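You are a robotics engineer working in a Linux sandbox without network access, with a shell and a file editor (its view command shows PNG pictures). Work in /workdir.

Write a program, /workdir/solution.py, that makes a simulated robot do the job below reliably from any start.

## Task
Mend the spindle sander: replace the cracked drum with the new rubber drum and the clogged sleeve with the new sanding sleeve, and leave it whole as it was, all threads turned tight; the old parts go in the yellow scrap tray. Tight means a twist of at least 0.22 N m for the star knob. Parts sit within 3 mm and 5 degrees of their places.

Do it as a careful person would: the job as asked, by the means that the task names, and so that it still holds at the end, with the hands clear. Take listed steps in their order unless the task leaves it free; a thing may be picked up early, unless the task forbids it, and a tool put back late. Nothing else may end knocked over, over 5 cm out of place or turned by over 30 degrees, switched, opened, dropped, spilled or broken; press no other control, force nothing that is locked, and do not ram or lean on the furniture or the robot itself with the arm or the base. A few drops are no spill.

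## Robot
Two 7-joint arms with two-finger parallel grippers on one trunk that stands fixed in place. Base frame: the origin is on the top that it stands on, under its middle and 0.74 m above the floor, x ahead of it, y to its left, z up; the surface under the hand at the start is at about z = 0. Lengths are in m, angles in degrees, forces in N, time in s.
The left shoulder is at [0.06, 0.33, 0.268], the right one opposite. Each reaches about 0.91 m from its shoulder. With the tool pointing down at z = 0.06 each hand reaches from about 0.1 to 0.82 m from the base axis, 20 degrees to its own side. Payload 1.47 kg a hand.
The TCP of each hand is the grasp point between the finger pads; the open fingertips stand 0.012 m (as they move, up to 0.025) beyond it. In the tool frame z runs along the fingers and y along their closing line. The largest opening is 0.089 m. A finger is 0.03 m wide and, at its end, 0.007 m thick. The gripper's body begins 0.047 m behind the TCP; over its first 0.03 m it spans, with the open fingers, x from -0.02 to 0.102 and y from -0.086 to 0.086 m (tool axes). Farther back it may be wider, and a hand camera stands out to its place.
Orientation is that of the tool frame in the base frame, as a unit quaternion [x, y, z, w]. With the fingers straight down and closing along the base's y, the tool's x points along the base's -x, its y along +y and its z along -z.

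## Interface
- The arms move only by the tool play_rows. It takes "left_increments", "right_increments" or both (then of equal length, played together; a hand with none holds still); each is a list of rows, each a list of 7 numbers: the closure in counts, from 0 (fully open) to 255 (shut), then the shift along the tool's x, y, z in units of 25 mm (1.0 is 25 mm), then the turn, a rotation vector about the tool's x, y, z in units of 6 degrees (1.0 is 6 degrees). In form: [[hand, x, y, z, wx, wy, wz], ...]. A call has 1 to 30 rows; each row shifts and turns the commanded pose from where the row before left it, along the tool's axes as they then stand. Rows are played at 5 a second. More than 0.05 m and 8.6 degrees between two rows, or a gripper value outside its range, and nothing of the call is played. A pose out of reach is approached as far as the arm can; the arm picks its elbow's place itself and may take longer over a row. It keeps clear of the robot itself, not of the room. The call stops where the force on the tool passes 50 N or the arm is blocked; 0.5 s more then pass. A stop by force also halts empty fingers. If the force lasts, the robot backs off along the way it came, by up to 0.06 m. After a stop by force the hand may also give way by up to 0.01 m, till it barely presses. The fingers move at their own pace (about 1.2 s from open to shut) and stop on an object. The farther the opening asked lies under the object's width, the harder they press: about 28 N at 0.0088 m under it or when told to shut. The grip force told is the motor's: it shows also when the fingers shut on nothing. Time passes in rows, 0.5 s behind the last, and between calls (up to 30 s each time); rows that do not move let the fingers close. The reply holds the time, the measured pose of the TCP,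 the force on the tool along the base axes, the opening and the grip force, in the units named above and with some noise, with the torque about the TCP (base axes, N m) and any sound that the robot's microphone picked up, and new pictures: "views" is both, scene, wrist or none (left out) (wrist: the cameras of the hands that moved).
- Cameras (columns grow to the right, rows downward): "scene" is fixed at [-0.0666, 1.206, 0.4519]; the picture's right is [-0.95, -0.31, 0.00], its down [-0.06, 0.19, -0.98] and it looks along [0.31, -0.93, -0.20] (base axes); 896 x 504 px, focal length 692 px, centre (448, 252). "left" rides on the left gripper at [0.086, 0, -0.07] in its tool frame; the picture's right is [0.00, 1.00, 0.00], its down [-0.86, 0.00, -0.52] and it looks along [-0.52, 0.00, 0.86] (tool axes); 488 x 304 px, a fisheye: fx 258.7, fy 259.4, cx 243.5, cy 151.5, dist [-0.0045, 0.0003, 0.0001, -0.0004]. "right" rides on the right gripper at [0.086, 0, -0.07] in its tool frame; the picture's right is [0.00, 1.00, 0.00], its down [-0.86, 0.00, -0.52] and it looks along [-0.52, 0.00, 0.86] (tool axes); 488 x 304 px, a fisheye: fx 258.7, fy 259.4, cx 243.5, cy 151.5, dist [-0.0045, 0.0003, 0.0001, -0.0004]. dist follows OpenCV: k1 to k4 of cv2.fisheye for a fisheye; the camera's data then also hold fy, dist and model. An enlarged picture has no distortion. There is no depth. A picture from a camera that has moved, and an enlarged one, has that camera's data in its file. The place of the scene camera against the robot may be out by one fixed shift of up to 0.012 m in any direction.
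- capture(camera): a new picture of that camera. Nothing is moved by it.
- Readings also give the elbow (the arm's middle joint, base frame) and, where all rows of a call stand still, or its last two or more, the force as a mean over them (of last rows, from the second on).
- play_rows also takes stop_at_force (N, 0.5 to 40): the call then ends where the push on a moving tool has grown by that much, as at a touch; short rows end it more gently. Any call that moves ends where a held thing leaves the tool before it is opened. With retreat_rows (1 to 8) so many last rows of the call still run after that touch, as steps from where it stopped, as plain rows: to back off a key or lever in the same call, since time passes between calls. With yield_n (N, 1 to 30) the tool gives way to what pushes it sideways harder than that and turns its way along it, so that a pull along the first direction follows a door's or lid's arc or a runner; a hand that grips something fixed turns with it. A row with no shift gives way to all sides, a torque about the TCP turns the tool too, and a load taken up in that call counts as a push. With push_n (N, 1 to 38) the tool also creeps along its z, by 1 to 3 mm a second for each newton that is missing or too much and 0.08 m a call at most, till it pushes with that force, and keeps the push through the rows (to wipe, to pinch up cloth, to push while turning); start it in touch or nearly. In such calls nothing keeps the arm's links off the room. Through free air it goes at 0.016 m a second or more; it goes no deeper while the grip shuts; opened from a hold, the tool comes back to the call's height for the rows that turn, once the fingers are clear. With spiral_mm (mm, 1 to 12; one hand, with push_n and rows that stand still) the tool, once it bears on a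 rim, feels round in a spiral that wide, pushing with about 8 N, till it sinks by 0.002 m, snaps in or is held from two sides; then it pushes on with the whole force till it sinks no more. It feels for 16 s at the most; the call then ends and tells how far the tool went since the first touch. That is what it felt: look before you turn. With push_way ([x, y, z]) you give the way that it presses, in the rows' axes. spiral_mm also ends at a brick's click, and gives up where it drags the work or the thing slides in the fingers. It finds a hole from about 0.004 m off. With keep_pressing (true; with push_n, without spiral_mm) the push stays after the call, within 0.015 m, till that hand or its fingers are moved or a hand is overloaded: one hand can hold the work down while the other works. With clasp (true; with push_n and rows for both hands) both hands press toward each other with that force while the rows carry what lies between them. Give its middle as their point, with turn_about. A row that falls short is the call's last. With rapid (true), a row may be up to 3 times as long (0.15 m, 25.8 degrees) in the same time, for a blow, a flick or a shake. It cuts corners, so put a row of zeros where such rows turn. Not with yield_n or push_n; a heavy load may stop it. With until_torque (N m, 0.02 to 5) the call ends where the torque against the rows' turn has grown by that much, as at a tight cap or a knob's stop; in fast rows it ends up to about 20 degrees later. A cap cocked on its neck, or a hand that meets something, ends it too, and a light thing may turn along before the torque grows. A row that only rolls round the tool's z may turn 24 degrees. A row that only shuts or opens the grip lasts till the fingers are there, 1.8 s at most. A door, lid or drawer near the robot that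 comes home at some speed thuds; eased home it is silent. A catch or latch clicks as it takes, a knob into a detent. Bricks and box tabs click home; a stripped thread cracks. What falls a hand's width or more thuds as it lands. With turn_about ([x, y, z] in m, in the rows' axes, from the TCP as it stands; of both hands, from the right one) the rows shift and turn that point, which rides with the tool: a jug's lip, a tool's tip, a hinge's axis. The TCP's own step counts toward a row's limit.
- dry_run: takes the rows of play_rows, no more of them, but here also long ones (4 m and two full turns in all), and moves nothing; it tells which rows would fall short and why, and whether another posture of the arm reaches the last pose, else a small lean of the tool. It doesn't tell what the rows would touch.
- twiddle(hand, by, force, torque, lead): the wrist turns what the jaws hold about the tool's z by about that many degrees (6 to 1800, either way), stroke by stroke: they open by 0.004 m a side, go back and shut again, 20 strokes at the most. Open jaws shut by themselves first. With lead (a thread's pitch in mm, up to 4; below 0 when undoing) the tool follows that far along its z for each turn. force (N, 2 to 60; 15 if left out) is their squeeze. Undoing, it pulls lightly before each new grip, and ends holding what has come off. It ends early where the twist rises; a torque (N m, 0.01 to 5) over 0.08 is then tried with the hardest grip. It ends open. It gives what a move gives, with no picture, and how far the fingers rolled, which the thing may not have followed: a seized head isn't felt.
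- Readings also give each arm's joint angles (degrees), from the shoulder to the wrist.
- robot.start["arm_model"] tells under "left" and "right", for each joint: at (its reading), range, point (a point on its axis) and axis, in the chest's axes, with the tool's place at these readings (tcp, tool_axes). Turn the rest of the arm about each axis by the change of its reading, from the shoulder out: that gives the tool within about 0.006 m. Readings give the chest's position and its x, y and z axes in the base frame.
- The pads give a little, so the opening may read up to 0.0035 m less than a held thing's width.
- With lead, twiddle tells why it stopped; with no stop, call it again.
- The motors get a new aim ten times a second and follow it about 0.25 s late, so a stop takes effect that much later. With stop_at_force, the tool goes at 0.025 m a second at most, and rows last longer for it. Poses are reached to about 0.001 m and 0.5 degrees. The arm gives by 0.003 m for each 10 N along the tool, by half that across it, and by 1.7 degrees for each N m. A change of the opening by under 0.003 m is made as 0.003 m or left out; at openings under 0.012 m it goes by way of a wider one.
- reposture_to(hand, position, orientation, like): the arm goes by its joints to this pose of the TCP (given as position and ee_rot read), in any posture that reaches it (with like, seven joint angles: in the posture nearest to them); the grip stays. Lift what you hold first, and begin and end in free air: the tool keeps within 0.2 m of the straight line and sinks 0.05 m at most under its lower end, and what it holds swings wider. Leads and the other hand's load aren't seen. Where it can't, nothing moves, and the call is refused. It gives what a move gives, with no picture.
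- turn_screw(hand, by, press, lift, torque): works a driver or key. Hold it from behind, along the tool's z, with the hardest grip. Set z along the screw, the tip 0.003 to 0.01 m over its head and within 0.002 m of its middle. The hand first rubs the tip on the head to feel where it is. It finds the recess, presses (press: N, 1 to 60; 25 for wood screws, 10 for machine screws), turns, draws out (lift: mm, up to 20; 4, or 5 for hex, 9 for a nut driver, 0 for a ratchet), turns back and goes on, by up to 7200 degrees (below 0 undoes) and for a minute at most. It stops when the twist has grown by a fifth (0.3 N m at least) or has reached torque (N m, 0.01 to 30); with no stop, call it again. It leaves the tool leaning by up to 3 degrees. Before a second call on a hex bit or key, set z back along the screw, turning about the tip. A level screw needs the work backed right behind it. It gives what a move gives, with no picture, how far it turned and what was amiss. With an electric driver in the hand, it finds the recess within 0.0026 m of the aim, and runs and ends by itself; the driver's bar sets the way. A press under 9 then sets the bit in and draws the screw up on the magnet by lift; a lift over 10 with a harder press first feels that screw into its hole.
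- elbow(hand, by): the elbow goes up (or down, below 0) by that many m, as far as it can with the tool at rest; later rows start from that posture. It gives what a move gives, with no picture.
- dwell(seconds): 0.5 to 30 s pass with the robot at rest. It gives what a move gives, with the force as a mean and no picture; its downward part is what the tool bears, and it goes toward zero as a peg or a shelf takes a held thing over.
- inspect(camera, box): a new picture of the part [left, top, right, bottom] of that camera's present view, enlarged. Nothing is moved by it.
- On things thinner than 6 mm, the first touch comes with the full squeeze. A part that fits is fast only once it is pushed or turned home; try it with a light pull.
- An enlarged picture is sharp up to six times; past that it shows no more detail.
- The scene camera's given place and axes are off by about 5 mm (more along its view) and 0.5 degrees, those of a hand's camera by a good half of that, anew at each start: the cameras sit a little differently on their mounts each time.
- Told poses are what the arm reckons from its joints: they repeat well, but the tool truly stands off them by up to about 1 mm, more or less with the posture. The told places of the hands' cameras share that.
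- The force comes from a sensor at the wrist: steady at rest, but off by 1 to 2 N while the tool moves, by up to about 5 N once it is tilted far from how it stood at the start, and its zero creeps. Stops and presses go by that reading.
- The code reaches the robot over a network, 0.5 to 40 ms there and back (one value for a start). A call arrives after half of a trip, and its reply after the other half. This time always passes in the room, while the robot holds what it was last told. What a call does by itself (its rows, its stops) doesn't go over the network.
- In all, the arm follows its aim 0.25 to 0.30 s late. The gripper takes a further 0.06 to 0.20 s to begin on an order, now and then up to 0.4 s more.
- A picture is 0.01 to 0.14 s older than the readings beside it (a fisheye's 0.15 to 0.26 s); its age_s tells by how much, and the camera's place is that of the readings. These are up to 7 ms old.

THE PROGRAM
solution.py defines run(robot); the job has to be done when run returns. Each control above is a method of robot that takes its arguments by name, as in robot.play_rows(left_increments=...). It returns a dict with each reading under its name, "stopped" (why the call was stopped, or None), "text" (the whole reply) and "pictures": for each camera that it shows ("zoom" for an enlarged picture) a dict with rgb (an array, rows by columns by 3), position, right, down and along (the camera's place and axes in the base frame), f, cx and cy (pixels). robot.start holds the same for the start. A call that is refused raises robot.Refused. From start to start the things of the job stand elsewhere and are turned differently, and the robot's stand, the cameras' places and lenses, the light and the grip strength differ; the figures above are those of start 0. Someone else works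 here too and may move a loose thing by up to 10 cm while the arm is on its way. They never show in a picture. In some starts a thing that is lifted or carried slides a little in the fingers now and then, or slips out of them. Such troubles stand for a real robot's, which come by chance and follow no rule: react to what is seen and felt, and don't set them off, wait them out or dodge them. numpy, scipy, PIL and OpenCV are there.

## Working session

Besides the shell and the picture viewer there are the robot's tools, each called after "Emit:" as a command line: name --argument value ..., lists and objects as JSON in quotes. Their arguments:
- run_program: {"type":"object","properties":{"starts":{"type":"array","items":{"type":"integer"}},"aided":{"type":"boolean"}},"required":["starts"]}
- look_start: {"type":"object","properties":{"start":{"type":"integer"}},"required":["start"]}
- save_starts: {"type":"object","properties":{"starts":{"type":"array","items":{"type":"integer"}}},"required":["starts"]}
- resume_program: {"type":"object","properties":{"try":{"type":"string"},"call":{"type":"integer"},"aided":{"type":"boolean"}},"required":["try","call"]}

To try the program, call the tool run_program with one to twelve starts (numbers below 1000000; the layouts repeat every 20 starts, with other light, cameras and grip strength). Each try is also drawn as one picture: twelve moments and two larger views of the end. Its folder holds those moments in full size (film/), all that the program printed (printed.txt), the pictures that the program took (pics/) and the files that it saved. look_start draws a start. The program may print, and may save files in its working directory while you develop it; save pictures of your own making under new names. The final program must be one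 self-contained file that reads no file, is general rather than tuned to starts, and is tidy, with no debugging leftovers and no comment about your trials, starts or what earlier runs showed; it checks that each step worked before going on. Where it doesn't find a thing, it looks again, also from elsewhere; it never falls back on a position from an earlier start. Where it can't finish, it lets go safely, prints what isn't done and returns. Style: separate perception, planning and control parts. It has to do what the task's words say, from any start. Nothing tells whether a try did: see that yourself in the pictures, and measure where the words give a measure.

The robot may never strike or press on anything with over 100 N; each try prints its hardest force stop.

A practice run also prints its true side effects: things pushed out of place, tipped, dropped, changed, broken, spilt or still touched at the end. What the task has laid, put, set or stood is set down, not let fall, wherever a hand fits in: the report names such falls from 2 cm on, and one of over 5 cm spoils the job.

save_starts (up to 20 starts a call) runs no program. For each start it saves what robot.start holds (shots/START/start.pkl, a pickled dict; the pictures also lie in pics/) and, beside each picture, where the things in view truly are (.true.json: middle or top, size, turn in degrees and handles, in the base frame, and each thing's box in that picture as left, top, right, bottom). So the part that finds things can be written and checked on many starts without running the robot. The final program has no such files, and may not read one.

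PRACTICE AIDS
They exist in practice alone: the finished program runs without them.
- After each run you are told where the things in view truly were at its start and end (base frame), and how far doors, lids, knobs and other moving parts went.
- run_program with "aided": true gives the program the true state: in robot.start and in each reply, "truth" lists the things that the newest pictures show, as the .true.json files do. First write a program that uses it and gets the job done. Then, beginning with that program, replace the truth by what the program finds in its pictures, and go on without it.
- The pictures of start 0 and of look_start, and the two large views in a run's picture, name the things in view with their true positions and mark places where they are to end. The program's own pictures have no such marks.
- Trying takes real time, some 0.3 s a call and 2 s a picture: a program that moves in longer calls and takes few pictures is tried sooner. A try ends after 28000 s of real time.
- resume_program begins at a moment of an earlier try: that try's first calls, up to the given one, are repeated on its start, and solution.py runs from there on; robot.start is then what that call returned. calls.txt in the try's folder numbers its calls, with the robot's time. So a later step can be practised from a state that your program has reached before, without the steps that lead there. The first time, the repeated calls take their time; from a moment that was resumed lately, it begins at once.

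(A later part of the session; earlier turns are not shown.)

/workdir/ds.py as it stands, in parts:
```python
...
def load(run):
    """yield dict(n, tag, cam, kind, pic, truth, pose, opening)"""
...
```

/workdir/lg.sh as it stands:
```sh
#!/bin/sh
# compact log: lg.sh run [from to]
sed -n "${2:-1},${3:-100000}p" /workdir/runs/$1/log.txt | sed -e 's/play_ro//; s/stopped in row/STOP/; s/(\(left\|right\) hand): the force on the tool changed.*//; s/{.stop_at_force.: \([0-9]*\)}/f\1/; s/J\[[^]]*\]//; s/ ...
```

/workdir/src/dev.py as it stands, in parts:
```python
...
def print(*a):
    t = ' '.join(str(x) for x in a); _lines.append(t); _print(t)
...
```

```bash
cd /workdir && python3 troubles.py 021; grep -l leant runs/021*/log.txt; grep -n "out of reach" runs/021_start76/log.txt | grep -v dry | cut -c1-330 | head; grep -c " dry " runs/021*/log.txt
```

```text
021_start64 
021_start65 #180 SLIP
021_start68 
021_start69 
021_start70 
021_start71 #137 SLIP; #189 moved cracked drum [0.265, -0.019, 0.204] -> [0.304, -0.322, 0.074] tilt 0; #193 moved cracked drum [0.303, -0.321, 0.074] -> [0.302, -0.321, 0.037] tilt 2; #220 moved new rubber drum [0.409, 0.237, 0.03] -> [0.42, 0.142, 0.03] tilt 0
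021_start72 
021_start73 
021_start74 
021_start75 
021_start76 #241 moved new rubber drum [0.383, 0.266, 0.03] -> [0.294, 0.221, 0.03] tilt 0
021_start77 
27:  #30 r play_ro  t40 p[0.2813, 0.3002, 0.2863] yaw-147 F[-0.1, 0.3, -0.4] M[-0.02, 0.0, 0.0] o0.0889 g0 J[68, 57, 14, 20, -12, 102, 40]  {'right hand out of reach, approached as far as the arm can': 'row 6 (row 6: the arm is stretched; short by 0.018 m and 0.0 degrees)'}
28:Trying again: the right hand was stopped on its way (right hand out of reach, approached as far as the arm can)
30:  #32 r play_ro {'stop_at_force': 15} t42 p[0.2805, 0.2989, 0.2902] yaw-147 F[0.1, -0.1, 0.0] M[0.01, 0.01, -0.01] o0.0889 g0 J[67, 56, 14, 21, -12, 102, 40]  {'right hand out of reach, approached as far as the arm can': 'row 2 (row 2: the arm is stretched; short by 0.006 m and 0.0 degrees)'}
32:  #34 r play_ro {'stop_at_force': 15} t43 p[0.2802, 0.2977, 0.294] yaw-147 F[0.1, 0.3, -0.1] M[-0.05, 0.01, 0.0] o0.0889 g0 J[67, 56, 14, 21, -12, 103, 39]  {'right hand out of reach, approached as far as the arm can': 'row 2 (row 2: the arm is stretched; short by 0.006 m and 0.0 degrees)'}
34:  #36 r play_ro  t45 p[0.2794, 0.2962, 0.2969] yaw-147 F[-0.1, -0.2, 0.0] M[0.03, -0.03, 0.01] o0.0889 g0 J[68, 56, 13, 20, -11, 103, 39]  {'right hand out of reach, approached as far as the arm can': 'row 1 (row 1: the arm is stretched; short by 0.015 m and 0.0 degrees)'}
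35:Trying again: the right hand was stopped on its way (right hand out of reach, approached as far as the arm can)
37:  #38 r play_ro {'stop_at_force': 15} t47 p[0.2796, 0.2945, 0.3012] yaw-147 F[0.0, 0.1, -0.2] M[-0.02, 0.0, 0.0] o0.0889 g0 J[67, 52, 10, 27, -8, 100, 39]  {'right hand out of reach, approached as far as the arm can': 'row 2 (row 2: the arm is stretched; short by 0.006 m and 0.0 degrees)'}
39:  #40 r play_ro {'stop_at_force': 15} t49 p[0.2785, 0.2936, 0.305] yaw-147 F[-0.2, 0.0, -0.1] M[0.0, -0.03, 0.0] o0.0889 g0 J[68, 53, 9, 23, -8, 102, 39]  {'right hand out of reach, approached as far as the arm can': 'row 2 (row 2: the arm is stretched; short by 0.005 m and 0.0 degrees)'}
41:  #42 r play_ro  t50 p[0.2786, 0.2921, 0.3078] yaw-147 F[0.0, -0.2, 0.0] M[0.02, 0.0, 0.01] o0.0889 g0 J[68, 53, 9, 23, -8, 103, 39]  {'right hand out of reach, approached as far as the arm can': 'row 1 (row 1: the arm is stretched; short by 0.022 m and 0.0 degrees)'}
42:Trying again: the right hand was stopped on its way (right hand out of reach, approached as far as the arm can)
runs/021_start64/log.txt:3
runs/021_start65/log.txt:3
runs/021_start68/log.txt:3
runs/021_start69/log.txt:0
runs/021_start70/log.txt:3
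runs/021_start71/log.txt:0
runs/021_start72/log.txt:0
runs/021_start73/log.txt:3
runs/021_start74/log.txt:0
runs/021_start75/log.txt:0
runs/021_start76/log.txt:0
runs/021_start77/log.txt:0
```

```bash
cd /workdir && sed -n 1,110p runs/021_start76/log.txt | sed -e 's/play_ro//; s/, /,/g; s/  */ /g' | cut -c1-260 | sed -n 20,90p
```

```text
 #24 capture {'camera': 'right'}
 #25 inspect {'camera': 'right','box': [185,63,299,177]}
 #26 inspect {'camera': 'right','box': [182,61,297,176]}
 #27 capture {'camera': 'right'}
 #28 inspect {'camera': 'right','box': [291,0,398,107]}
Done: find the sander,the tray and the new parts
 #29 r t38 p[0.2828,0.301,0.1491] yaw-147 F[-0.1,0.1,0.0] M[-0.02,-0.03,0.0] o0.0889 g0 J[61,46,16,64,-12,71,43] 
 #30 r t40 p[0.2813,0.3002,0.2863] yaw-147 F[-0.1,0.3,-0.4] M[-0.02,0.0,0.0] o0.0889 g0 J[68,57,14,20,-12,102,40] {'right hand out of reach,approached as far as the arm can': 'row 6 (row 6: the arm is stretched; short by 0.018 m and 0.0 degrees)'}
Trying again: the right hand was stopped on its way (right hand out of reach,approached as far as the arm can)
 #31 r t41 p[0.2814,0.3,0.2864] yaw-147 F[0.0,0.0,0.0] M[-0.01,-0.02,0.01] o0.0889 g0 J[67,57,14,20,-12,102,40] 
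 #32 r {'stop_at_force': 15} t42 p[0.2805,0.2989,0.2902] yaw-147 F[0.1,-0.1,0.0] M[0.01,0.01,-0.01] o0.0889 g0 J[67,56,14,21,-12,102,40] {'right hand out of reach,approached as far as the arm can': 'row 2 (row 2: the arm is stretched; short by 0.006 m and 0.0 
 #33 r {'stop_at_force': 8} t42 p[0.2803,0.299,0.29] yaw-147 F[0.0,-0.2,0.1] M[0.03,-0.01,0.0] o0.0889 g0 J[68,57,14,18,-12,103,39] 
 #34 r {'stop_at_force': 15} t43 p[0.2802,0.2977,0.294] yaw-147 F[0.1,0.3,-0.1] M[-0.05,0.01,0.0] o0.0889 g0 J[67,56,14,21,-12,103,39] {'right hand out of reach,approached as far as the arm can': 'row 2 (row 2: the arm is stretched; short by 0.006 m and 0.0 de
 #35 r t44 p[0.2801,0.2978,0.294] yaw-147 F[0.1,0.1,-0.2] M[-0.02,0.0,0.0] o0.0889 g0 J[67,56,14,21,-12,103,39] 
 #36 r t45 p[0.2794,0.2962,0.2969] yaw-147 F[-0.1,-0.2,0.0] M[0.03,-0.03,0.01] o0.0889 g0 J[68,56,13,20,-11,103,39] {'right hand out of reach,approached as far as the arm can': 'row 1 (row 1: the arm is stretched; short by 0.015 m and 0.0 degrees)'}
Trying again: the right hand was stopped on its way (right hand out of reach,approached as far as the arm can)
 #37 r t46 p[0.2793,0.2963,0.2969] yaw-147 F[0.1,0.2,-0.2] M[-0.03,0.0,0.0] o0.0889 g0 J[68,56,13,20,-11,103,39] 
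 #38 r {'stop_at_force': 15} t47 p[0.2796,0.2945,0.3012] yaw-147 F[0.0,0.1,-0.2] M[-0.02,0.0,0.0] o0.0889 g0 J[67,52,10,27,-8,100,39] {'right hand out of reach,approached as far as the arm can': 'row 2 (row 2: the arm is stretched; short by 0.006 m and 0.0 deg
 #39 r {'stop_at_force': 8} t48 p[0.2796,0.2946,0.301] yaw-147 F[0.2,0.0,-0.1] M[-0.01,0.02,0.0] o0.0889 g0 J[67,52,10,27,-8,100,39] 
 #40 r {'stop_at_force': 15} t49 p[0.2785,0.2936,0.305] yaw-147 F[-0.2,0.0,-0.1] M[0.0,-0.03,0.0] o0.0889 g0 J[68,53,9,23,-8,102,39] {'right hand out of reach,approached as far as the arm can': 'row 2 (row 2: the arm is stretched; short by 0.005 m and 0.0 degr
 #41 r t50 p[0.2785,0.2935,0.3052] yaw-147 F[0.2,0.2,0.0] M[-0.03,0.03,0.0] o0.0889 g0 J[68,53,9,24,-8,102,39] 
 #42 r t50 p[0.2786,0.2921,0.3078] yaw-147 F[0.0,-0.2,0.0] M[0.02,0.0,0.01] o0.0889 g0 J[68,53,9,23,-8,103,39] {'right hand out of reach,approached as far as the arm can': 'row 1 (row 1: the arm is stretched; short by 0.022 m and 0.0 degrees)'}
Trying again: the right hand was stopped on its way (right hand out of reach,approached as far as the arm can)
 #43 r t51 p[0.2785,0.2922,0.3078] yaw-147 F[0.0,0.0,-0.1] M[0.0,-0.01,0.0] o0.0889 g0 J[68,53,9,23,-8,103,39] 
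 #44 r {'stop_at_force': 15} t52 p[0.2772,0.291,0.3117] yaw-147 F[0.3,-0.3,-0.3] M[0.04,0.03,0.01] o0.0889 g0 J[68,54,9,21,-8,104,39] {'right hand out of reach,approached as far as the arm can': 'row 2 (row 2: the arm is stretched; short by 0.006 m and 0.0 deg
 #45 r {'stop_at_force': 8} t53 p[0.2772,0.2909,0.3114] yaw-149 F[0.2,0.3,-0.3] M[-0.05,0.02,0.0] o0.0889 g0 J[69,55,8,18,-7,105,41] 
 #46 r {'stop_at_force': 15} t54 p[0.2769,0.2889,0.3154] yaw-149 F[0.1,0.0,0.1] M[0.0,0.01,0.0] o0.0889 g0 J[69,52,7,24,-6,103,41] {'right hand out of reach,approached as far as the arm can': 'row 2 (row 2: the arm is stretched; short by 0.006 m and 0.0 degree
 #47 r t54 p[0.277,0.289,0.3156] yaw-149 F[-0.1,0.0,-0.2] M[0.0,-0.02,0.0] o0.0889 g0 J[68,52,7,24,-6,103,41] 
 #48 r t55 p[0.2772,0.2879,0.3177] yaw-149 F[0.0,0.1,-0.2] M[0.0,0.0,0.0] o0.0889 g0 J[68,52,7,24,-6,103,41] {'right hand out of reach,approached as far as the arm can': 'row 1 (row 1: the arm is stretched; short by 0.012 m and 0.0 degrees)'}
Trying again: the right hand was stopped on its way (right hand out of reach,approached as far as the arm can)
 #49 r t56 p[0.2771,0.2879,0.3174] yaw-149 F[0.0,-0.1,-0.3] M[0.02,0.0,0.0] o0.0889 g0 J[68,52,7,24,-6,103,41] 
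 #50 r {'stop_at_force': 15} t57 p[0.2761,0.286,0.3215] yaw-149 F[0.0,0.2,-0.2] M[-0.03,-0.01,0.0] o0.0889 g0 J[69,53,7,21,-6,105,41] {'right hand out of reach,approached as far as the arm can': 'row 2 (row 2: the arm is stretched; short by 0.006 m and 0.0 deg
 #51 r {'stop_at_force': 8} t58 p[0.2761,0.2861,0.3212] yaw-150 F[-0.2,0.2,-0.2] M[-0.04,-0.03,0.0] o0.0889 g0 J[69,54,7,19,-6,106,41] 
 #52 r {'stop_at_force': 15} t59 p[0.2759,0.2842,0.3247] yaw-150 F[-0.1,0.1,-0.3] M[-0.02,-0.01,0.0] o0.0889 g0 J[69,53,7,20,-6,105,41] {'right hand out of reach,approached as far as the arm can': 'row 2 (row 2: the arm is stretched; short by 0.006 m and 0.0 d
 #53 r t60 p[0.2759,0.2843,0.3246] yaw-150 F[0.2,-0.1,-0.4] M[0.01,0.02,0.0] o0.0889 g0 J[69,53,7,20,-6,105,41] 
 #54 r t61 p[0.2685,0.2599,0.3312] yaw-156 F[0.3,0.2,-0.2] M[-0.03,0.03,0.0] o0.0889 g0 J[70,65,-4,-4,4,119,46] {'right hand out of reach,approached as far as the arm can': 'row 3 (row 3: joint 4 at its end (1 is at the shoulder); short by 0.028 m and 6.0 degr
Trying again: the right hand was stopped on its way (right hand out of reach,approached as far as the arm can)
 #55 r t62 p[0.2685,0.2599,0.3312] yaw-156 F[0.0,0.0,0.0] M[-0.01,-0.01,0.0] o0.0889 g0 J[70,64,-4,-3,4,119,46] 
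 #56 r {'stop_at_force': 15} t64 p[0.2672,0.2587,0.3708] yaw-156 F[0.0,-0.1,-0.3] M[0.01,0.0,0.0] o0.0889 g0 J[71,45,-4,25,2,108,45] {'right hand out of reach,approached as far as the arm can': 'row 9 (row 9: the arm is stretched; short by 0.007 m and 0.0 degr
 #57 r {'stop_at_force': 8} t65 p[0.2676,0.2582,0.3697] yaw-154 F[-0.1,0.1,-0.7] M[-0.01,-0.02,0.01] o0.0889 g0 J[71,44,-4,28,2,107,44] 
 #58 r {'stop_at_force': 15} t66 p[0.268,0.2575,0.3722] yaw-154 F[-0.2,0.1,-0.4] M[-0.01,-0.04,0.0] o0.0889 g0 J[71,46,-2,23,1,109,44] {'right hand out of reach,approached as far as the arm can': 'row 2 (row 2: the arm is stretched; short by 0.005 m and 0.0 de
 #59 r t67 p[0.2677,0.2574,0.3722] yaw-154 F[-0.1,0.1,-0.1] M[-0.02,-0.01,0.01] o0.0889 g0 J[71,46,-2,23,1,109,44] 
 #60 r t70 p[0.2158,0.0786,0.3308] yaw159 F[0.0,0.2,-0.2] M[-0.03,0.0,0.0] o0.0889 g0 J[71,-8,-2,109,0,79,90] 
 #61 inspect {'camera': 'right','box': [192,34,294,136]}
 #62 capture {'camera': 'right'}
 #63 r t76 p[0.216,0.0793,0.3293] yaw-21 F[0.0,-0.1,-0.1] M[0.01,0.0,0.01] o0.0889 g0 J[82,-8,-12,108,-2,79,-88] 
 #64 inspect {'camera': 'right','box': [192,33,294,135]}
 #65 capture {'camera': 'right'}
 #66 r t78 p[0.2157,0.079,0.2498] yaw-21 F[0.3,0.1,0.1] M[-0.02,0.04,0.01] o0.0889 g0 J[81,-6,-12,120,-1,66,-89] 
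 #67 inspect {'camera': 'right','box': [177,45,310,178]}
 #68 r t82 p[0.2166,0.0792,0.2501] yaw-111 F[0.0,0.3,-0.2] M[-0.04,0.0,0.0] o0.0889 g0 J[73,-6,-4,120,0,66,0] 
 #69 inspect {'camera': 'right','box': [176,43,309,176]}
 #70 r t86 p[0.216,0.0786,0.2503] yaw159 F[0.0,0.2,-0.4] M[-0.02,-0.01,0.0] o0.0889 g0 J[73,-6,-3,120,0,66,90] 
 #71 inspect {'camera': 'right','box': [176,43,309,176]}
 #72 r t87 p[0.216,0.0786,0.2502] yaw159 F[0.1,0.4,-0.2] M[-0.06,0.02,0.0] o0.0608 g0 J[73,-6,-3,120,0,66,90] 
 #74 r t91 p[0.2144,0.08,0.2789] yaw-120 F[0.1,0.1,-0.2] M[-0.01,0.01,0.0] o0.0608 g0 J[74,-7,-5,116,-1,70,10] 
 #75 inspect {'camera': 'right','box': [189,89,292,192]}
 #76 r t93 p[0.2148,0.0799,0.2404] yaw-148 F[0.0,0.1,-0.1] M[-0.02,-0.01,0.01] o0.0608 g0 J[72,-6,-3,121,0,64,37] 
 #77 inspect {'camera': 'right','box': [186,114,297,225]}
 #78 r t94 p[0.2154,0.081,0.2406] yaw-150 F[0.1,-0.1,0.2] M[0.01,0.02,0.0] o0.0608 g0 J[72,-6,-2,121,0,64,39] 
 #79 r {'stop_at_force': 4} t96 p[0.2155,0.0802,0.2086] yaw-150 F[0.0,0.1,-0.2] M[-0.02,0.01,0.01] o0.0608 g0 J[71,-4,-2,125,0,59,39] 
 #80 r t97 p[0.2155,0.0802,0.2085] yaw-150 F[0.2,0.1,-0.1] M[-0.02,0.03,0.01] o0.0509 g0 J[71,-4,-2,125,0,59,39] 
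 #81 r t99 p[0.2155,0.0808,0.2086] yaw150 F[0.1,0.4,-0.1] M[-0.06,0.02,0.01] o0.0509 g0 J[67,-4,1,125,0,58,99] 
 #82 r t100 p[0.2152,0.0796,0.2096] yaw150 F[-0.1,0.1,-0.3] M[-0.02,-0.01,0.0] o0.0509 g0 J[67,-4,1,125,0,59,98] 
 #83 r t101 p[0.2153,0.0798,0.2097] yaw150 F[0.4,1.3,-0.1] M[0.01,-0.02,-0.02] o0.0391 g25 J[67,-4,1,125,0,59,98] 
 #84 r t104 p[0.2146,0.0799,0.2101] yaw25 F[-0.2,3.4,1.8] M[-0.07,-0.25,0.0] o0.0391 g24 J[70,-4,-1,125,0,59,-135] 
 T star knob [0.215,0.08,0.19] yaw 144.0 tilt 0 in tool [-0.4 -0.1 20.1]
 #85 r {'stop_at_force': 15} t104 p[0.2146,0.0799,0.2101] yaw25 F[-0.5,0.8,0.7] M[0.05,-0.26,0.04] o0.0391 g24 J[70,-4,-1,125,0,59,-135] 
 #86 r {'stop_at_force': 4} t106 p[0.2146,0.0799,0.2101] yaw25 F[-0.2,0.4,-0.1] M[-0.01,-0.02,0.0] o0.0391 g24 J[70,-4,0,125,0,59,-135] stopped in row 3 (right hand): the force on the tool changed by as much as was asked; the commanded pose now l 
 #87 r t107 p[0.2146,0.0799,0.2102] yaw25 F[0.1,0.2,0.0] M[-0.03,0.0,0.0] o0.0513 g0 J[70,-4,-1,125,0,59,-135] 
 #88 r t110 p[0.2145,0.0795,0.211] yaw144 F[0.1,0.2,-0.2] M[-0.03,0.01,0.01] o0.0513 g0 J[55,-5,13,125,1,59,103] 
```

```bash
cd /workdir && sed -e 's/play_ro//; s/, /,/g; s/  */ /g' runs/021_start69/log.txt | cut -c1-220 | sed -n 1,45p; echo ......; n=$(grep -n "Done: put the cracked" runs/021_start69/log.txt | cut -d: -f1); sed -e 's/play_ro//; s/, /,/g; s/  */ /g' runs/021_start69/log.txt | cut -c1-200 | sed -n "$n,$((n+30))p"
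```

```text
 #1 l repostu t4 p[0.2645,0.5903,0.4205] yaw-128 F[-0.1,0.1,0.1] M[-0.01,-0.03,0.0] o0.0888 g0 J[-51,-25,0,109,0,95,0] 
 #2 l t5 p[0.2659,0.5897,0.4194] yaw-128 F[-0.2,0.1,0.0] M[-0.01,-0.03,0.0] o0.0888 g0 J[-51,-25,0,109,0,95,0] 
 #3 r repostu t9 p[0.3703,-0.0997,0.4294] yaw180 F[-0.5,0.0,-0.4] M[0.02,-0.07,0.0] o0.0888 g0 J[32,-14,3,98,0,95,35] 
 #4 r t10 p[0.3698,-0.1003,0.4306] yaw180 F[-0.5,-0.1,-0.3] M[0.03,-0.08,-0.01] o0.0888 g0 J[32,-14,3,98,0,96,35] 
 #5 r t11 p[0.3698,-0.1003,0.4306] yaw180 F[-0.4,0.0,-0.3] M[0.0,-0.07,0.0] o0.0888 g0 J[32,-14,3,98,0,96,35] 
 #7 r t12 p[0.3699,-0.1002,0.4303] yaw-180 F[-0.2,-0.3,-0.1] M[0.05,-0.03,0.0] o0.0888 g0 J[32,-15,3,99,0,95,35] 
 #8 capture {'camera': 'right'}
 #10 r t17 p[0.3002,-0.1196,0.4298] yaw-60 F[-0.3,-0.4,-0.2] M[0.06,-0.04,0.0] o0.0888 g0 J[53,-27,-8,108,-3,98,-74] 
 #11 capture {'camera': 'right'}
 #12 capture {'camera': 'right'}
 #13 r t19 p[0.3002,-0.1195,0.4298] yaw-60 F[-0.4,-0.4,-0.3] M[0.06,-0.06,0.01] o0.0888 g0 J[53,-27,-8,108,-3,98,-74] 
 #15 r t23 p[0.3701,-0.1001,0.4295] yaw-180 F[-0.4,0.1,0.0] M[-0.02,-0.06,0.01] o0.0888 g0 J[30,-14,4,98,1,95,35] 
 #16 capture {'camera': 'right'}
 #17 inspect {'camera': 'right','box': [43,89,103,149]}
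 #18 inspect {'camera': 'right','box': [270,0,330,60]}
 #19 inspect {'camera': 'right','box': [49,88,109,148]}
 #20 inspect {'camera': 'right','box': [46,81,106,141]}
 #21 r t28 p[0.37,-0.1001,0.4296] yaw-180 F[-0.5,0.3,0.2] M[-0.04,-0.07,0.01] o0.0888 g0 J[30,-14,4,98,1,95,35] 
 #23 r t33 p[0.2609,0.2908,0.1508] yaw-153 F[-0.2,0.4,-0.1] M[-0.06,-0.03,0.01] o0.0888 g0 J[60,41,17,71,-12,68,51] 
 #24 capture {'camera': 'right'}
 #25 inspect {'camera': 'right','box': [193,64,306,177]}
 #26 capture {'camera': 'right'}
 #27 inspect {'camera': 'right','box': [252,241,315,304]}
 #28 inspect {'camera': 'right','box': [251,241,314,304]}
 #29 inspect {'camera': 'right','box': [250,239,315,304]}
Done: find the sander,the tray and the new parts
 #30 r t38 p[0.2607,0.2908,0.151] yaw-153 F[-0.4,0.2,-0.3] M[-0.03,-0.06,0.0] o0.0888 g0 J[60,41,17,71,-12,68,51] 
 #31 r t40 p[0.259,0.2898,0.3219] yaw-153 F[-0.7,-0.1,-0.2] M[0.02,-0.1,0.0] o0.0888 g0 J[68,50,16,27,-12,103,48] {'right hand out of reach,approached as far as the arm can': 'row 6 (row 6: the arm is stretched; short by
Trying again: the right hand was stopped on its way (right hand out of reach,approached as far as the arm can)
 #32 r t41 p[0.259,0.2894,0.3219] yaw-153 F[-0.6,0.1,-0.1] M[-0.01,-0.09,0.0] o0.0888 g0 J[68,50,15,27,-12,103,48] 
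 #33 r {'stop_at_force': 15} t42 p[0.2579,0.288,0.326] yaw-153 F[-0.5,0.4,0.1] M[-0.05,-0.07,0.0] o0.0888 g0 J[68,50,15,25,-12,104,48] {'right hand out of reach,approached as far as the arm can': 'row 2 (row 2: the arm i
 #34 r {'stop_at_force': 8} t43 p[0.2579,0.2879,0.326] yaw-153 F[-0.4,0.4,0.0] M[-0.05,-0.06,0.0] o0.0888 g0 J[68,50,15,25,-12,104,48] 
 #35 r {'stop_at_force': 15} t44 p[0.2578,0.2858,0.3299] yaw-153 F[-0.7,0.3,0.2] M[-0.05,-0.1,0.0] o0.0888 g0 J[68,50,15,25,-12,104,48] {'right hand out of reach,approached as far as the arm can': 'row 2 (row 2: the arm 
 #36 r t44 p[0.2576,0.2859,0.3298] yaw-153 F[-0.7,0.2,-0.2] M[-0.03,-0.1,-0.01] o0.0888 g0 J[68,50,15,25,-12,104,48] 
 #37 r t47 p[0.2612,0.0791,0.3303] yaw154 F[-0.6,-0.1,0.0] M[0.02,-0.08,0.0] o0.0888 g0 J[50,-4,12,104,1,79,89] 
 #38 inspect {'camera': 'right','box': [191,34,293,136]}
 #39 capture {'camera': 'right'}
 #40 r t53 p[0.2606,0.0787,0.3298] yaw-26 F[-0.7,-0.1,-0.2] M[0.02,-0.1,0.0] o0.0888 g0 J[54,-5,9,105,0,79,-90] 
 #41 inspect {'camera': 'right','box': [192,34,294,136]}
 #42 capture {'camera': 'right'}
 #43 r t55 p[0.2609,0.0788,0.2502] yaw-26 F[-0.7,0.0,0.0] M[0.0,-0.1,-0.01] o0.0888 g0 J[53,-3,9,116,0,66,-90] 
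 #44 inspect {'camera': 'right','box': [177,43,310,176]}
 #45 r t59 p[0.2613,0.079,0.2499] yaw-116 F[-0.5,0.3,-0.1] M[-0.04,-0.08,0.0] o0.0888 g0 J[49,-3,13,117,0,66,0] 
 #46 inspect {'camera': 'right','box': [176,44,309,177]}
 #47 r t63 p[0.2608,0.0797,0.2503] yaw154 F[-0.6,0.2,0.0] M[-0.03,-0.1,-0.01] o0.0888 g0 J[46,-3,17,117,1,66,88] 
......
Done: put the cracked drum in the tray
 #196 r t282 p[0.2875,-0.2245,0.3804] yaw-155 F[-0.7,-0.2,-0.3] M[0.03,-0.12,-0.02] o0.0562 g0 J[10,-43,8,127,5,95,-7] 
 #197 r repostu t284 p[0.2638,-0.5907,0.4201] yaw128 F[-1.0,0.0,0.0] M[0.02,-0.16,-0.01] o0.0562 g0 J[-52,-25,0,109,0,95,0] 
 #198 r t285 p[0.2657,-0.5894,0.4198] yaw128 F[-0.8,0.1,0.0] M[-0.02,-0.13,-0.01] o0.0562 g0 J[-51,-25,0,109,0,96,0] 
 #199 l repostu t288 p[0.3697,0.0999,0.4297] yaw180 F[-0.3,0.2,0.0] M[-0.03,-0.03,0.01] o0.0888 g0 J[34,-14,2,98,0,95,36] 
 #200 l t289 p[0.3699,0.0999,0.4306] yaw-180 F[0.1,0.0,0.0] M[0.01,0.02,0.0] o0.0888 g0 J[33,-14,2,98,0,95,36] 
 #201 l t290 p[0.3698,0.0999,0.4306] yaw-180 F[0.0,0.2,0.0] M[-0.03,0.01,0.0] o0.0888 g0 J[33,-14,2,98,0,95,36] 
 #202 l t295 p[0.2656,0.0798,0.3291] yaw40 F[0.0,0.1,-0.1] M[0.0,0.01,0.01] o0.0888 g0 J[61,-30,-7,128,-4,82,-85] 
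 #203 inspect {'camera': 'left','box': [192,33,295,136]}
 #204 capture {'camera': 'left'}
 #205 l t301 p[0.2649,0.0801,0.3296] yaw-141 F[0.0,-0.1,-0.1] M[0.02,0.01,0.0] o0.0888 g0 J[22,-32,20,127,11,83,77] 
 #206 inspect {'camera': 'left','box': [193,34,295,136]}
 #207 capture {'camera': 'left'}
 #208 l t303 p[0.2644,0.08,0.2503] yaw-141 F[-0.2,0.2,0.0] M[-0.02,-0.02,0.01] o0.0888 g0 J[22,-32,23,140,13,70,77] 
 #209 inspect {'camera': 'left','box': [177,43,310,176]}
 #210 l t307 p[0.2645,0.0798,0.2495] yaw130 F[0.2,0.0,-0.1] M[0.01,0.04,0.01] o0.0888 g0 J[41,-30,8,141,4,68,-3] 
 #211 inspect {'camera': 'left','box': [176,44,309,177]}
 #212 l t310 p[0.2644,0.0799,0.2506] yaw39 F[-0.1,0.3,-0.2] M[-0.04,-0.01,0.01] o0.0888 g0 J[60,-30,-8,140,-4,69,-86] 
 #213 inspect {'camera': 'left','box': [177,44,309,176]}
 #214 l t312 p[0.2644,0.0799,0.2506] yaw39 F[-0.1,0.4,-0.3] M[-0.05,-0.01,0.01] o0.0599 g0 J[60,-30,-8,140,-4,69,-86] 
 #216 l t316 p[0.0783,0.1338,0.1364] yaw21 F[0.0,0.1,-0.3] M[0.0,-0.01,0.0] o0.0599 g0 J[76,-56,14,173,8,64,-78] 
 #217 inspect {'camera': 'left','box': [176,51,305,180]}
 #218 l t318 p[0.0816,0.1384,0.0994] yaw21 F[0.2,0.2,0.3] M[-0.03,0.04,0.0] o0.0599 g0 J[77,-52,15,178,9,55,-78] 
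 #219 inspect {'camera': 'left','box': [171,71,312,212]}
 #220 l t319 p[0.0819,0.1394,0.0995] yaw20 F[0.0,0.0,-0.2] M[0.0,0.0,0.01] o0.0599 g0 J[77,-53,14,178,9,55,-79] 
 #221 l {'stop_at_force': 4} t323 p[0.0825,0.1393,0.0566] yaw20 F[0.2,0.0,-0.3] M[0.0,0.03,0.01] o0.0599 g0 J[135,-70,-67,176,-68,76,-27] 
 #222 l t325 p[0.0826,0.1393,0.0569] yaw20 F[0.4,0.2,0.9] M[0.01,0.04,0.01] o0.0359 g13 J[135,-70,-67,176,-68,76,-27] 
 #223 l {'stop_at_force': 15} t326 p[0.082,0.1392,0.0671] yaw20 F[0.1,-0.2,-0.8] M[0.03,0.01,0.01] o0.0359 g14 J[134,-72,-64,176,-65,78,-28] 
 T new rubber drum [0.082,0.139,0.04] yaw 166.0 tilt 0 in tool [ 2.3 -0.1 27. ]
 #225 l t331 p[0.2649,0.0813,0.2615] yaw129 F[0.1,0.0,-0.9] M[0.02,0.02,0.01] o0.0359 g14 J[117,-47,-49,133,-31,86,32] 
 T new rubber drum [0.264,0.081,0.235] yaw -85.0 tilt 1 in tool [ 1.7 0.7 26.5]
```

```bash
cd /workdir && python3 - <<'E'
import pickle, collections
for r in ('021_start70','021_start64'):
    L=pickle.load(open('/workdir/runs/%s/log.pkl'%r,'rb'))
    print(r, collections.Counter(x[1] for x in L))
E
grep -n "^Done\|repostu" runs/021_start70/log.txt | cut -c1-160
```

```text
021_start70 Counter({'play_rows': 356, 'inspect': 57, 'dry_run': 24, 'capture': 12, 'reposture_to': 6, 'start': 1, 'twiddle': 1})
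021_start64 Counter({'play_rows': 251, 'inspect': 56, 'dry_run': 24, 'capture': 12, 'reposture_to': 6, 'start': 1, 'twiddle': 1})
1:  #1 l repostu  t4 p[0.2652, 0.5901, 0.4194] yaw-128 F[0.2, -0.1, -0.3] M[0.01, 0.03, 0.0] o0.0888 g0 J[-50, -25, -1, 109, 0, 95, 0]  
3:  #3 r repostu  t9 p[0.3702, -0.1, 0.4302] yaw180 F[-0.1, -0.3, 0.1] M[0.04, 0.0, 0.0] o0.0888 g0 J[34, -14, 1, 98, 0, 95, 36]  
26:Done: find the sander, the tray and the new parts
196:Done: take off the star knob
219:Done: take off the clamp washer
244:Done: put the clogged sleeve in the tray
268:Done: put the cracked drum in the tray
270:  #246 r repostu  t323 p[0.2646, -0.5907, 0.4201] yaw128 F[0.6, -0.3, 0.1] M[0.06, 0.07, -0.01] o0.0556 g0 J[-51, -25, 0, 109, 0, 95, 0]  
272:  #248 l repostu  t327 p[0.3701, 0.0995, 0.4298] yaw-180 F[-0.3, 0.1, -0.6] M[-0.01, -0.04, -0.01] o0.0888 g0 J[34, -14, 1, 98, 0, 95, 36]  
311:Done: fit the new rubber drum
334:Done: fit the new sanding sleeve
336:  #304 l repostu  t425 p[0.2645, 0.5903, 0.4202] yaw-128 F[-0.2, -0.1, -0.4] M[0.0, -0.03, 0.01] o0.0613 g0 J[-51, -25, 0, 109, 0, 95, 0]  
338:  #306 r repostu  t429 p[0.37, -0.0997, 0.43] yaw-180 F[0.5, -0.4, -0.2] M[0.07, 0.05, 0.0] o0.0556 g0 J[35, -14, 1, 98, 0, 96, 36]  
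363:Done: refit the clamp washer
501:Done: screw the star knob on tight
507:Done: see that both old parts are in the tray
```

```bash
cd /workdir && n=$(grep -n "cracked drum has left" runs/021_start65/log.txt | cut -d: -f1); ./lg.sh 021_start65 $((n-12)) $((n+42)); echo ....; n=$(grep -n "held thing left" runs/021_start71/log.txt | tail -1 | cut -d: -f1); ./lg.sh 021_start71 $((n-8)) $((n+28))
```

```text
 #169 r t235 p[0.2718,-0.2021,0.1217] yaw-149 F[-0.1,0.0,-0.5] M[0.02,0.0,-0.01] o0.0616 g0 
 #170 inspect {'camera': 'right','box': [175,74,312,211]}
Done: put the clogged sleeve in the tray
 #171 r t236 p[0.2717,-0.2021,0.1216] yaw-149 F[-0.2,-0.1,-0.6] M[0.03,-0.03,-0.02] o0.0616 g0 
 #173 r t240 p[0.2648,0.0301,0.2626] yaw-119 F[-0.2,-0.2,-0.3] M[0.03,-0.03,-0.01] o0.0616 g0 
 #174 inspect {'camera': 'right','box': [185,61,302,178]}
 #175 r t242 p[0.2653,0.0305,0.2243] yaw-120 F[-0.1,0.1,-0.3] M[-0.01,-0.01,0.0] o0.0616 g0 
 #176 inspect {'camera': 'right','box': [179,78,307,206]}
 #177 r t244 p[0.2651,0.0296,0.2245] yaw-119 F[-0.1,0.1,-0.6] M[0.0,-0.01,0.0] o0.0616 g0 
 #178 r f4 t247 p[0.2657,0.0305,0.1618] yaw-119 F[-0.2,0.0,-0.2] M[0.01,-0.02,-0.01] o0.0616 g0 
 #179 r t249 p[0.2654,0.0304,0.1617] yaw-119 F[-0.2,0.1,0.0] M[0.0,-0.03,-0.01] o0.0381 g22 
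 #180 r f15 t253 p[0.2658,0.0299,0.2477] yaw-119 F[-0.3,0.1,-0.3] M[-0.01,-0.03,-0.01] o0.0292 g0 STOP 18 (right hand): the held thing left the tool; the commanded pose is now the measured one 
Trying again: the cracked drum has left the fingers
 #181 r t254 p[0.2659,0.0298,0.2478] yaw-119 F[-0.2,0.2,-0.4] M[-0.02,-0.02,-0.01] o0.0451 g0 
 #182 r f15 t257 p[0.2659,0.0299,0.2976] yaw-119 F[-0.2,0.0,-0.5] M[0.01,-0.02,-0.01] o0.0456 g0 
 #183 r t258 p[0.2658,0.03,0.2974] yaw-119 F[-0.2,0.0,-0.5] M[0.0,-0.02,-0.01] o0.0888 g0 
 #185 r t260 p[0.2655,0.0294,0.3198] yaw-120 F[-0.2,0.1,-0.1] M[-0.01,-0.03,-0.01] o0.0888 g0 
 #186 capture {'camera': 'right'}
 #187 inspect {'camera': 'right','box': [228,244,288,304]}
 #188 inspect {'camera': 'right','box': [228,244,288,304]}
 #189 inspect {'camera': 'right','box': [247,244,307,304]}
 #190 inspect {'camera': 'right','box': [349,19,409,79]}
 #191 inspect {'camera': 'right','box': [199,54,286,141]}
 #192 r t269 p[0.2655,0.0294,0.3197] yaw-120 F[-0.2,-0.2,-0.2] M[0.03,-0.02,-0.01] o0.0888 g0 
 #194 r t271 p[0.266,0.031,0.2501] yaw-119 F[-0.3,-0.1,-0.3] M[0.02,-0.04,0.0] o0.0888 g0 
 #195 capture {'camera': 'right'}
 #196 inspect {'camera': 'right','box': [183,41,300,158]}
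 #197 inspect {'camera': 'right','box': [227,244,287,304]}
 #198 inspect {'camera': 'right','box': [169,42,285,158]}
 #199 inspect {'camera': 'right','box': [373,31,437,95]}
 #200 inspect {'camera': 'right','box': [414,216,474,276]}
 #201 inspect {'camera': 'right','box': [186,71,299,184]}
 #202 r t279 p[0.2661,0.031,0.2502] yaw-119 F[-0.3,0.0,-0.3] M[0.01,-0.04,0.0] o0.0597 g0 
 #204 r t281 p[0.2651,0.0303,0.2618] yaw-90 F[-0.3,0.0,-0.3] M[0.01,-0.04,-0.01] o0.0597 g0 
 #205 inspect {'camera': 'right','box': [183,62,301,180]}
 #206 r t283 p[0.2646,0.0312,0.2238] yaw-90 F[-0.2,-0.1,-0.1] M[0.01,-0.02,-0.01] o0.0597 g0 
 #207 inspect {'camera': 'right','box': [180,79,308,207]}
 #208 r t284 p[0.2657,0.0301,0.2236] yaw-90 F[-0.4,-0.1,-0.3] M[0.02,-0.05,-0.01] o0.0597 g0 
 #209 r f4 t288 p[0.2659,0.0302,0.1617] yaw-90 F[-0.2,-0.1,-0.4] M[0.03,-0.02,0.0] o0.0597 g0 
 #210 r t290 p[0.2656,0.0303,0.1617] yaw-90 F[-1.6,0.2,-0.1] M[0.03,0.01,0.0] o0.0381 g21 
 T cracked drum [0.266,0.03,0.134] yaw -90.0 tilt 0 in tool [-0.3 0.4 27.7]
 #211 r f15 t294 p[0.2654,0.0302,0.2514] yaw-90 F[-0.4,0.0,-1.2] M[0.0,-0.05,0.0] o0.0381 g21 
 T cracked drum [0.266,0.03,0.224] yaw -90.0 tilt 0 in tool [-0.2 0.6 27.4]
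 #213 r t299 p[0.307,-0.2737,0.1221] yaw-167 F[-0.2,0.0,-1.0] M[0.01,-0.03,0.0] o0.0381 g21 
 T cracked drum [0.307,-0.274,0.094] yaw -168.0 tilt 0 in tool [ 0.1 0.3 28.1]
 #214 inspect {'camera': 'right','box': [146,112,338,304]}
 #215 capture {'camera': 'right'}
 #216 r t300 p[0.3076,-0.2746,0.1217] yaw-167 F[-0.3,0.0,-1.1] M[0.0,-0.06,0.0] o0.0381 g20 
 T cracked drum [0.308,-0.274,0.094] yaw -168.0 tilt 0 in tool [ 0.4 -0.3 27.7]
 #217 r f4 t303 p[0.3081,-0.2739,0.068] yaw-167 F[-0.2,0.0,-0.9] M[0.0,-0.04,0.01] o0.0381 g20 
 T cracked drum [0.308,-0.274,0.04] yaw -168.0 tilt 0 in tool [-0.2 0.2 28. ]
 #218 r f3 t304 p[0.3079,-0.2736,0.0619] yaw-167 F[-0.3,0.0,-0.3] M[-0.01,-0.03,0.0] o0.0381 g21 STOP 5 
 T cracked drum [0.308,-0.274,0.034] yaw -168.0 tilt 0 in tool [-0.1 0.6 27.9]
 #219 r t306 p[0.3079,-0.2736,0.0618] yaw-167 F[-0.3,-0.1,-0.5] M[0.02,-0.04,0.0] o0.0564 g0 
 #220 r t308 p[0.3075,-0.2741,0.1219] yaw-167 F[-0.4,0.0,-0.4] M[0.0,-0.05,0.0] o0.0564 g0 
....
 #131 inspect {'camera': 'right','box': [189,110,298,219]}
 #132 r t195 p[0.2659,-0.019,0.2244] yaw-124 F[-0.2,-0.1,0.0] M[0.02,-0.03,-0.01] o0.0659 g0 
 #133 r f4 t197 p[0.2655,-0.0189,0.1933] yaw-124 F[-0.3,0.2,0.0] M[-0.02,-0.04,-0.01] o0.0659 g0 
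 #134 r t198 p[0.2655,-0.0187,0.194] yaw-124 F[-0.2,0.0,0.5] M[0.01,-0.05,-0.01] o0.0269 g27 
 #135 r f15 t200 p[0.2656,-0.0193,0.2223] yaw-124 F[-0.4,0.1,-0.3] M[-0.01,-0.07,-0.01] o0.0269 g27 
 T clamp washer [0.265,-0.02,0.198] yaw -88.0 tilt 0 in tool [-0.9 0.1 24.3]
 #137 r t202 p[0.2367,-0.1023,0.1757] yaw-158 F[-0.3,0.3,0.2] M[-0.02,-0.05,-0.02] o0.0163 g0 STOP 9 (right hand): the held thing left the tool; the commanded pose is now the measured one 
 T clamp washer [0.264,-0.119,0.106] yaw -82.0 tilt 0 in tool [19. 25.2 69.9]
Trying again: the right hand was stopped on its way (STOP 9 (right hand): the held thing left the tool; the commanded pose is now the measured one)
 #138 r f15 t203 p[0.2366,-0.1021,0.1858] yaw-158 F[-0.1,0.0,-0.1] M[0.0,-0.01,-0.01] o0.0163 g0 
Backing out: the clamp washer has left the fingers
 #139 r t205 p[0.2366,-0.1021,0.1857] yaw-158 F[-0.2,0.2,0.0] M[-0.01,-0.02,-0.01] o0.0323 g0 
 #140 r f15 t207 p[0.2365,-0.1016,0.2356] yaw-158 F[-0.5,-0.4,0.0] M[0.06,-0.08,-0.01] o0.0323 g0 
 #141 r t209 p[0.2364,-0.1016,0.2354] yaw-158 F[-0.4,-0.2,-0.1] M[0.04,-0.06,-0.02] o0.0890 g0 
 #143 r t212 p[0.237,-0.1016,0.32] yaw-128 F[-0.5,0.0,0.0] M[0.0,-0.07,-0.01] o0.0890 g0 
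 #144 capture {'camera': 'right'}
 #145 inspect {'camera': 'right','box': [241,54,301,114]}
 #146 inspect {'camera': 'right','box': [240,53,300,113]}
 #147 inspect {'camera': 'right','box': [261,244,321,304]}
 #148 inspect {'camera': 'right','box': [300,226,360,286]}
 #149 inspect {'camera': 'right','box': [165,0,250,85]}
 #150 r t217 p[0.237,-0.1015,0.32] yaw-128 F[-0.5,0.0,0.1] M[0.01,-0.07,-0.01] o0.0890 g0 
 #152 r t219 p[0.2636,-0.1188,0.2495] yaw-134 F[-0.2,0.3,0.2] M[-0.03,-0.03,-0.01] o0.0890 g0 
 #153 capture {'camera': 'right'}
 #154 inspect {'camera': 'right','box': [208,73,280,145]}
 #155 inspect {'camera': 'right','box': [207,70,280,143]}
 #156 inspect {'camera': 'right','box': [304,244,364,304]}
 #157 inspect {'camera': 'right','box': [86,0,183,97]}
Done: take off the clamp washer
 #158 r t225 p[0.2636,-0.1188,0.2496] yaw-134 F[-0.3,0.2,0.4] M[-0.02,-0.04,-0.01] o0.0656 g0 
 #160 r t227 p[0.2643,-0.0184,0.2626] yaw-123 F[-0.5,-0.2,0.0] M[0.04,-0.07,-0.01] o0.0656 g0 
 #161 inspect {'camera': 'right','box': [187,59,304,176]}
 #162 r t229 p[0.2651,-0.0193,0.2237] yaw-123 F[-0.3,0.0,0.3] M[0.01,-0.05,-0.01] o0.0656 g0 
 #163 inspect {'camera': 'right','box': [180,74,308,202]}
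 #164 r t230 p[0.2652,-0.0191,0.2237] yaw-124 F[-0.1,-0.1,0.1] M[0.01,-0.02,0.0] o0.0656 g0 
 #165 r f4 t234 p[0.2648,-0.0191,0.162] yaw-124 F[-0.3,0.2,0.0] M[-0.02,-0.04,-0.01] o0.0656 g0 
 #166 r t236 p[0.2648,-0.0191,0.1621] yaw-124 F[-0.5,0.0,0.2] M[0.0,-0.06,-0.01] o0.0432 g17 
```

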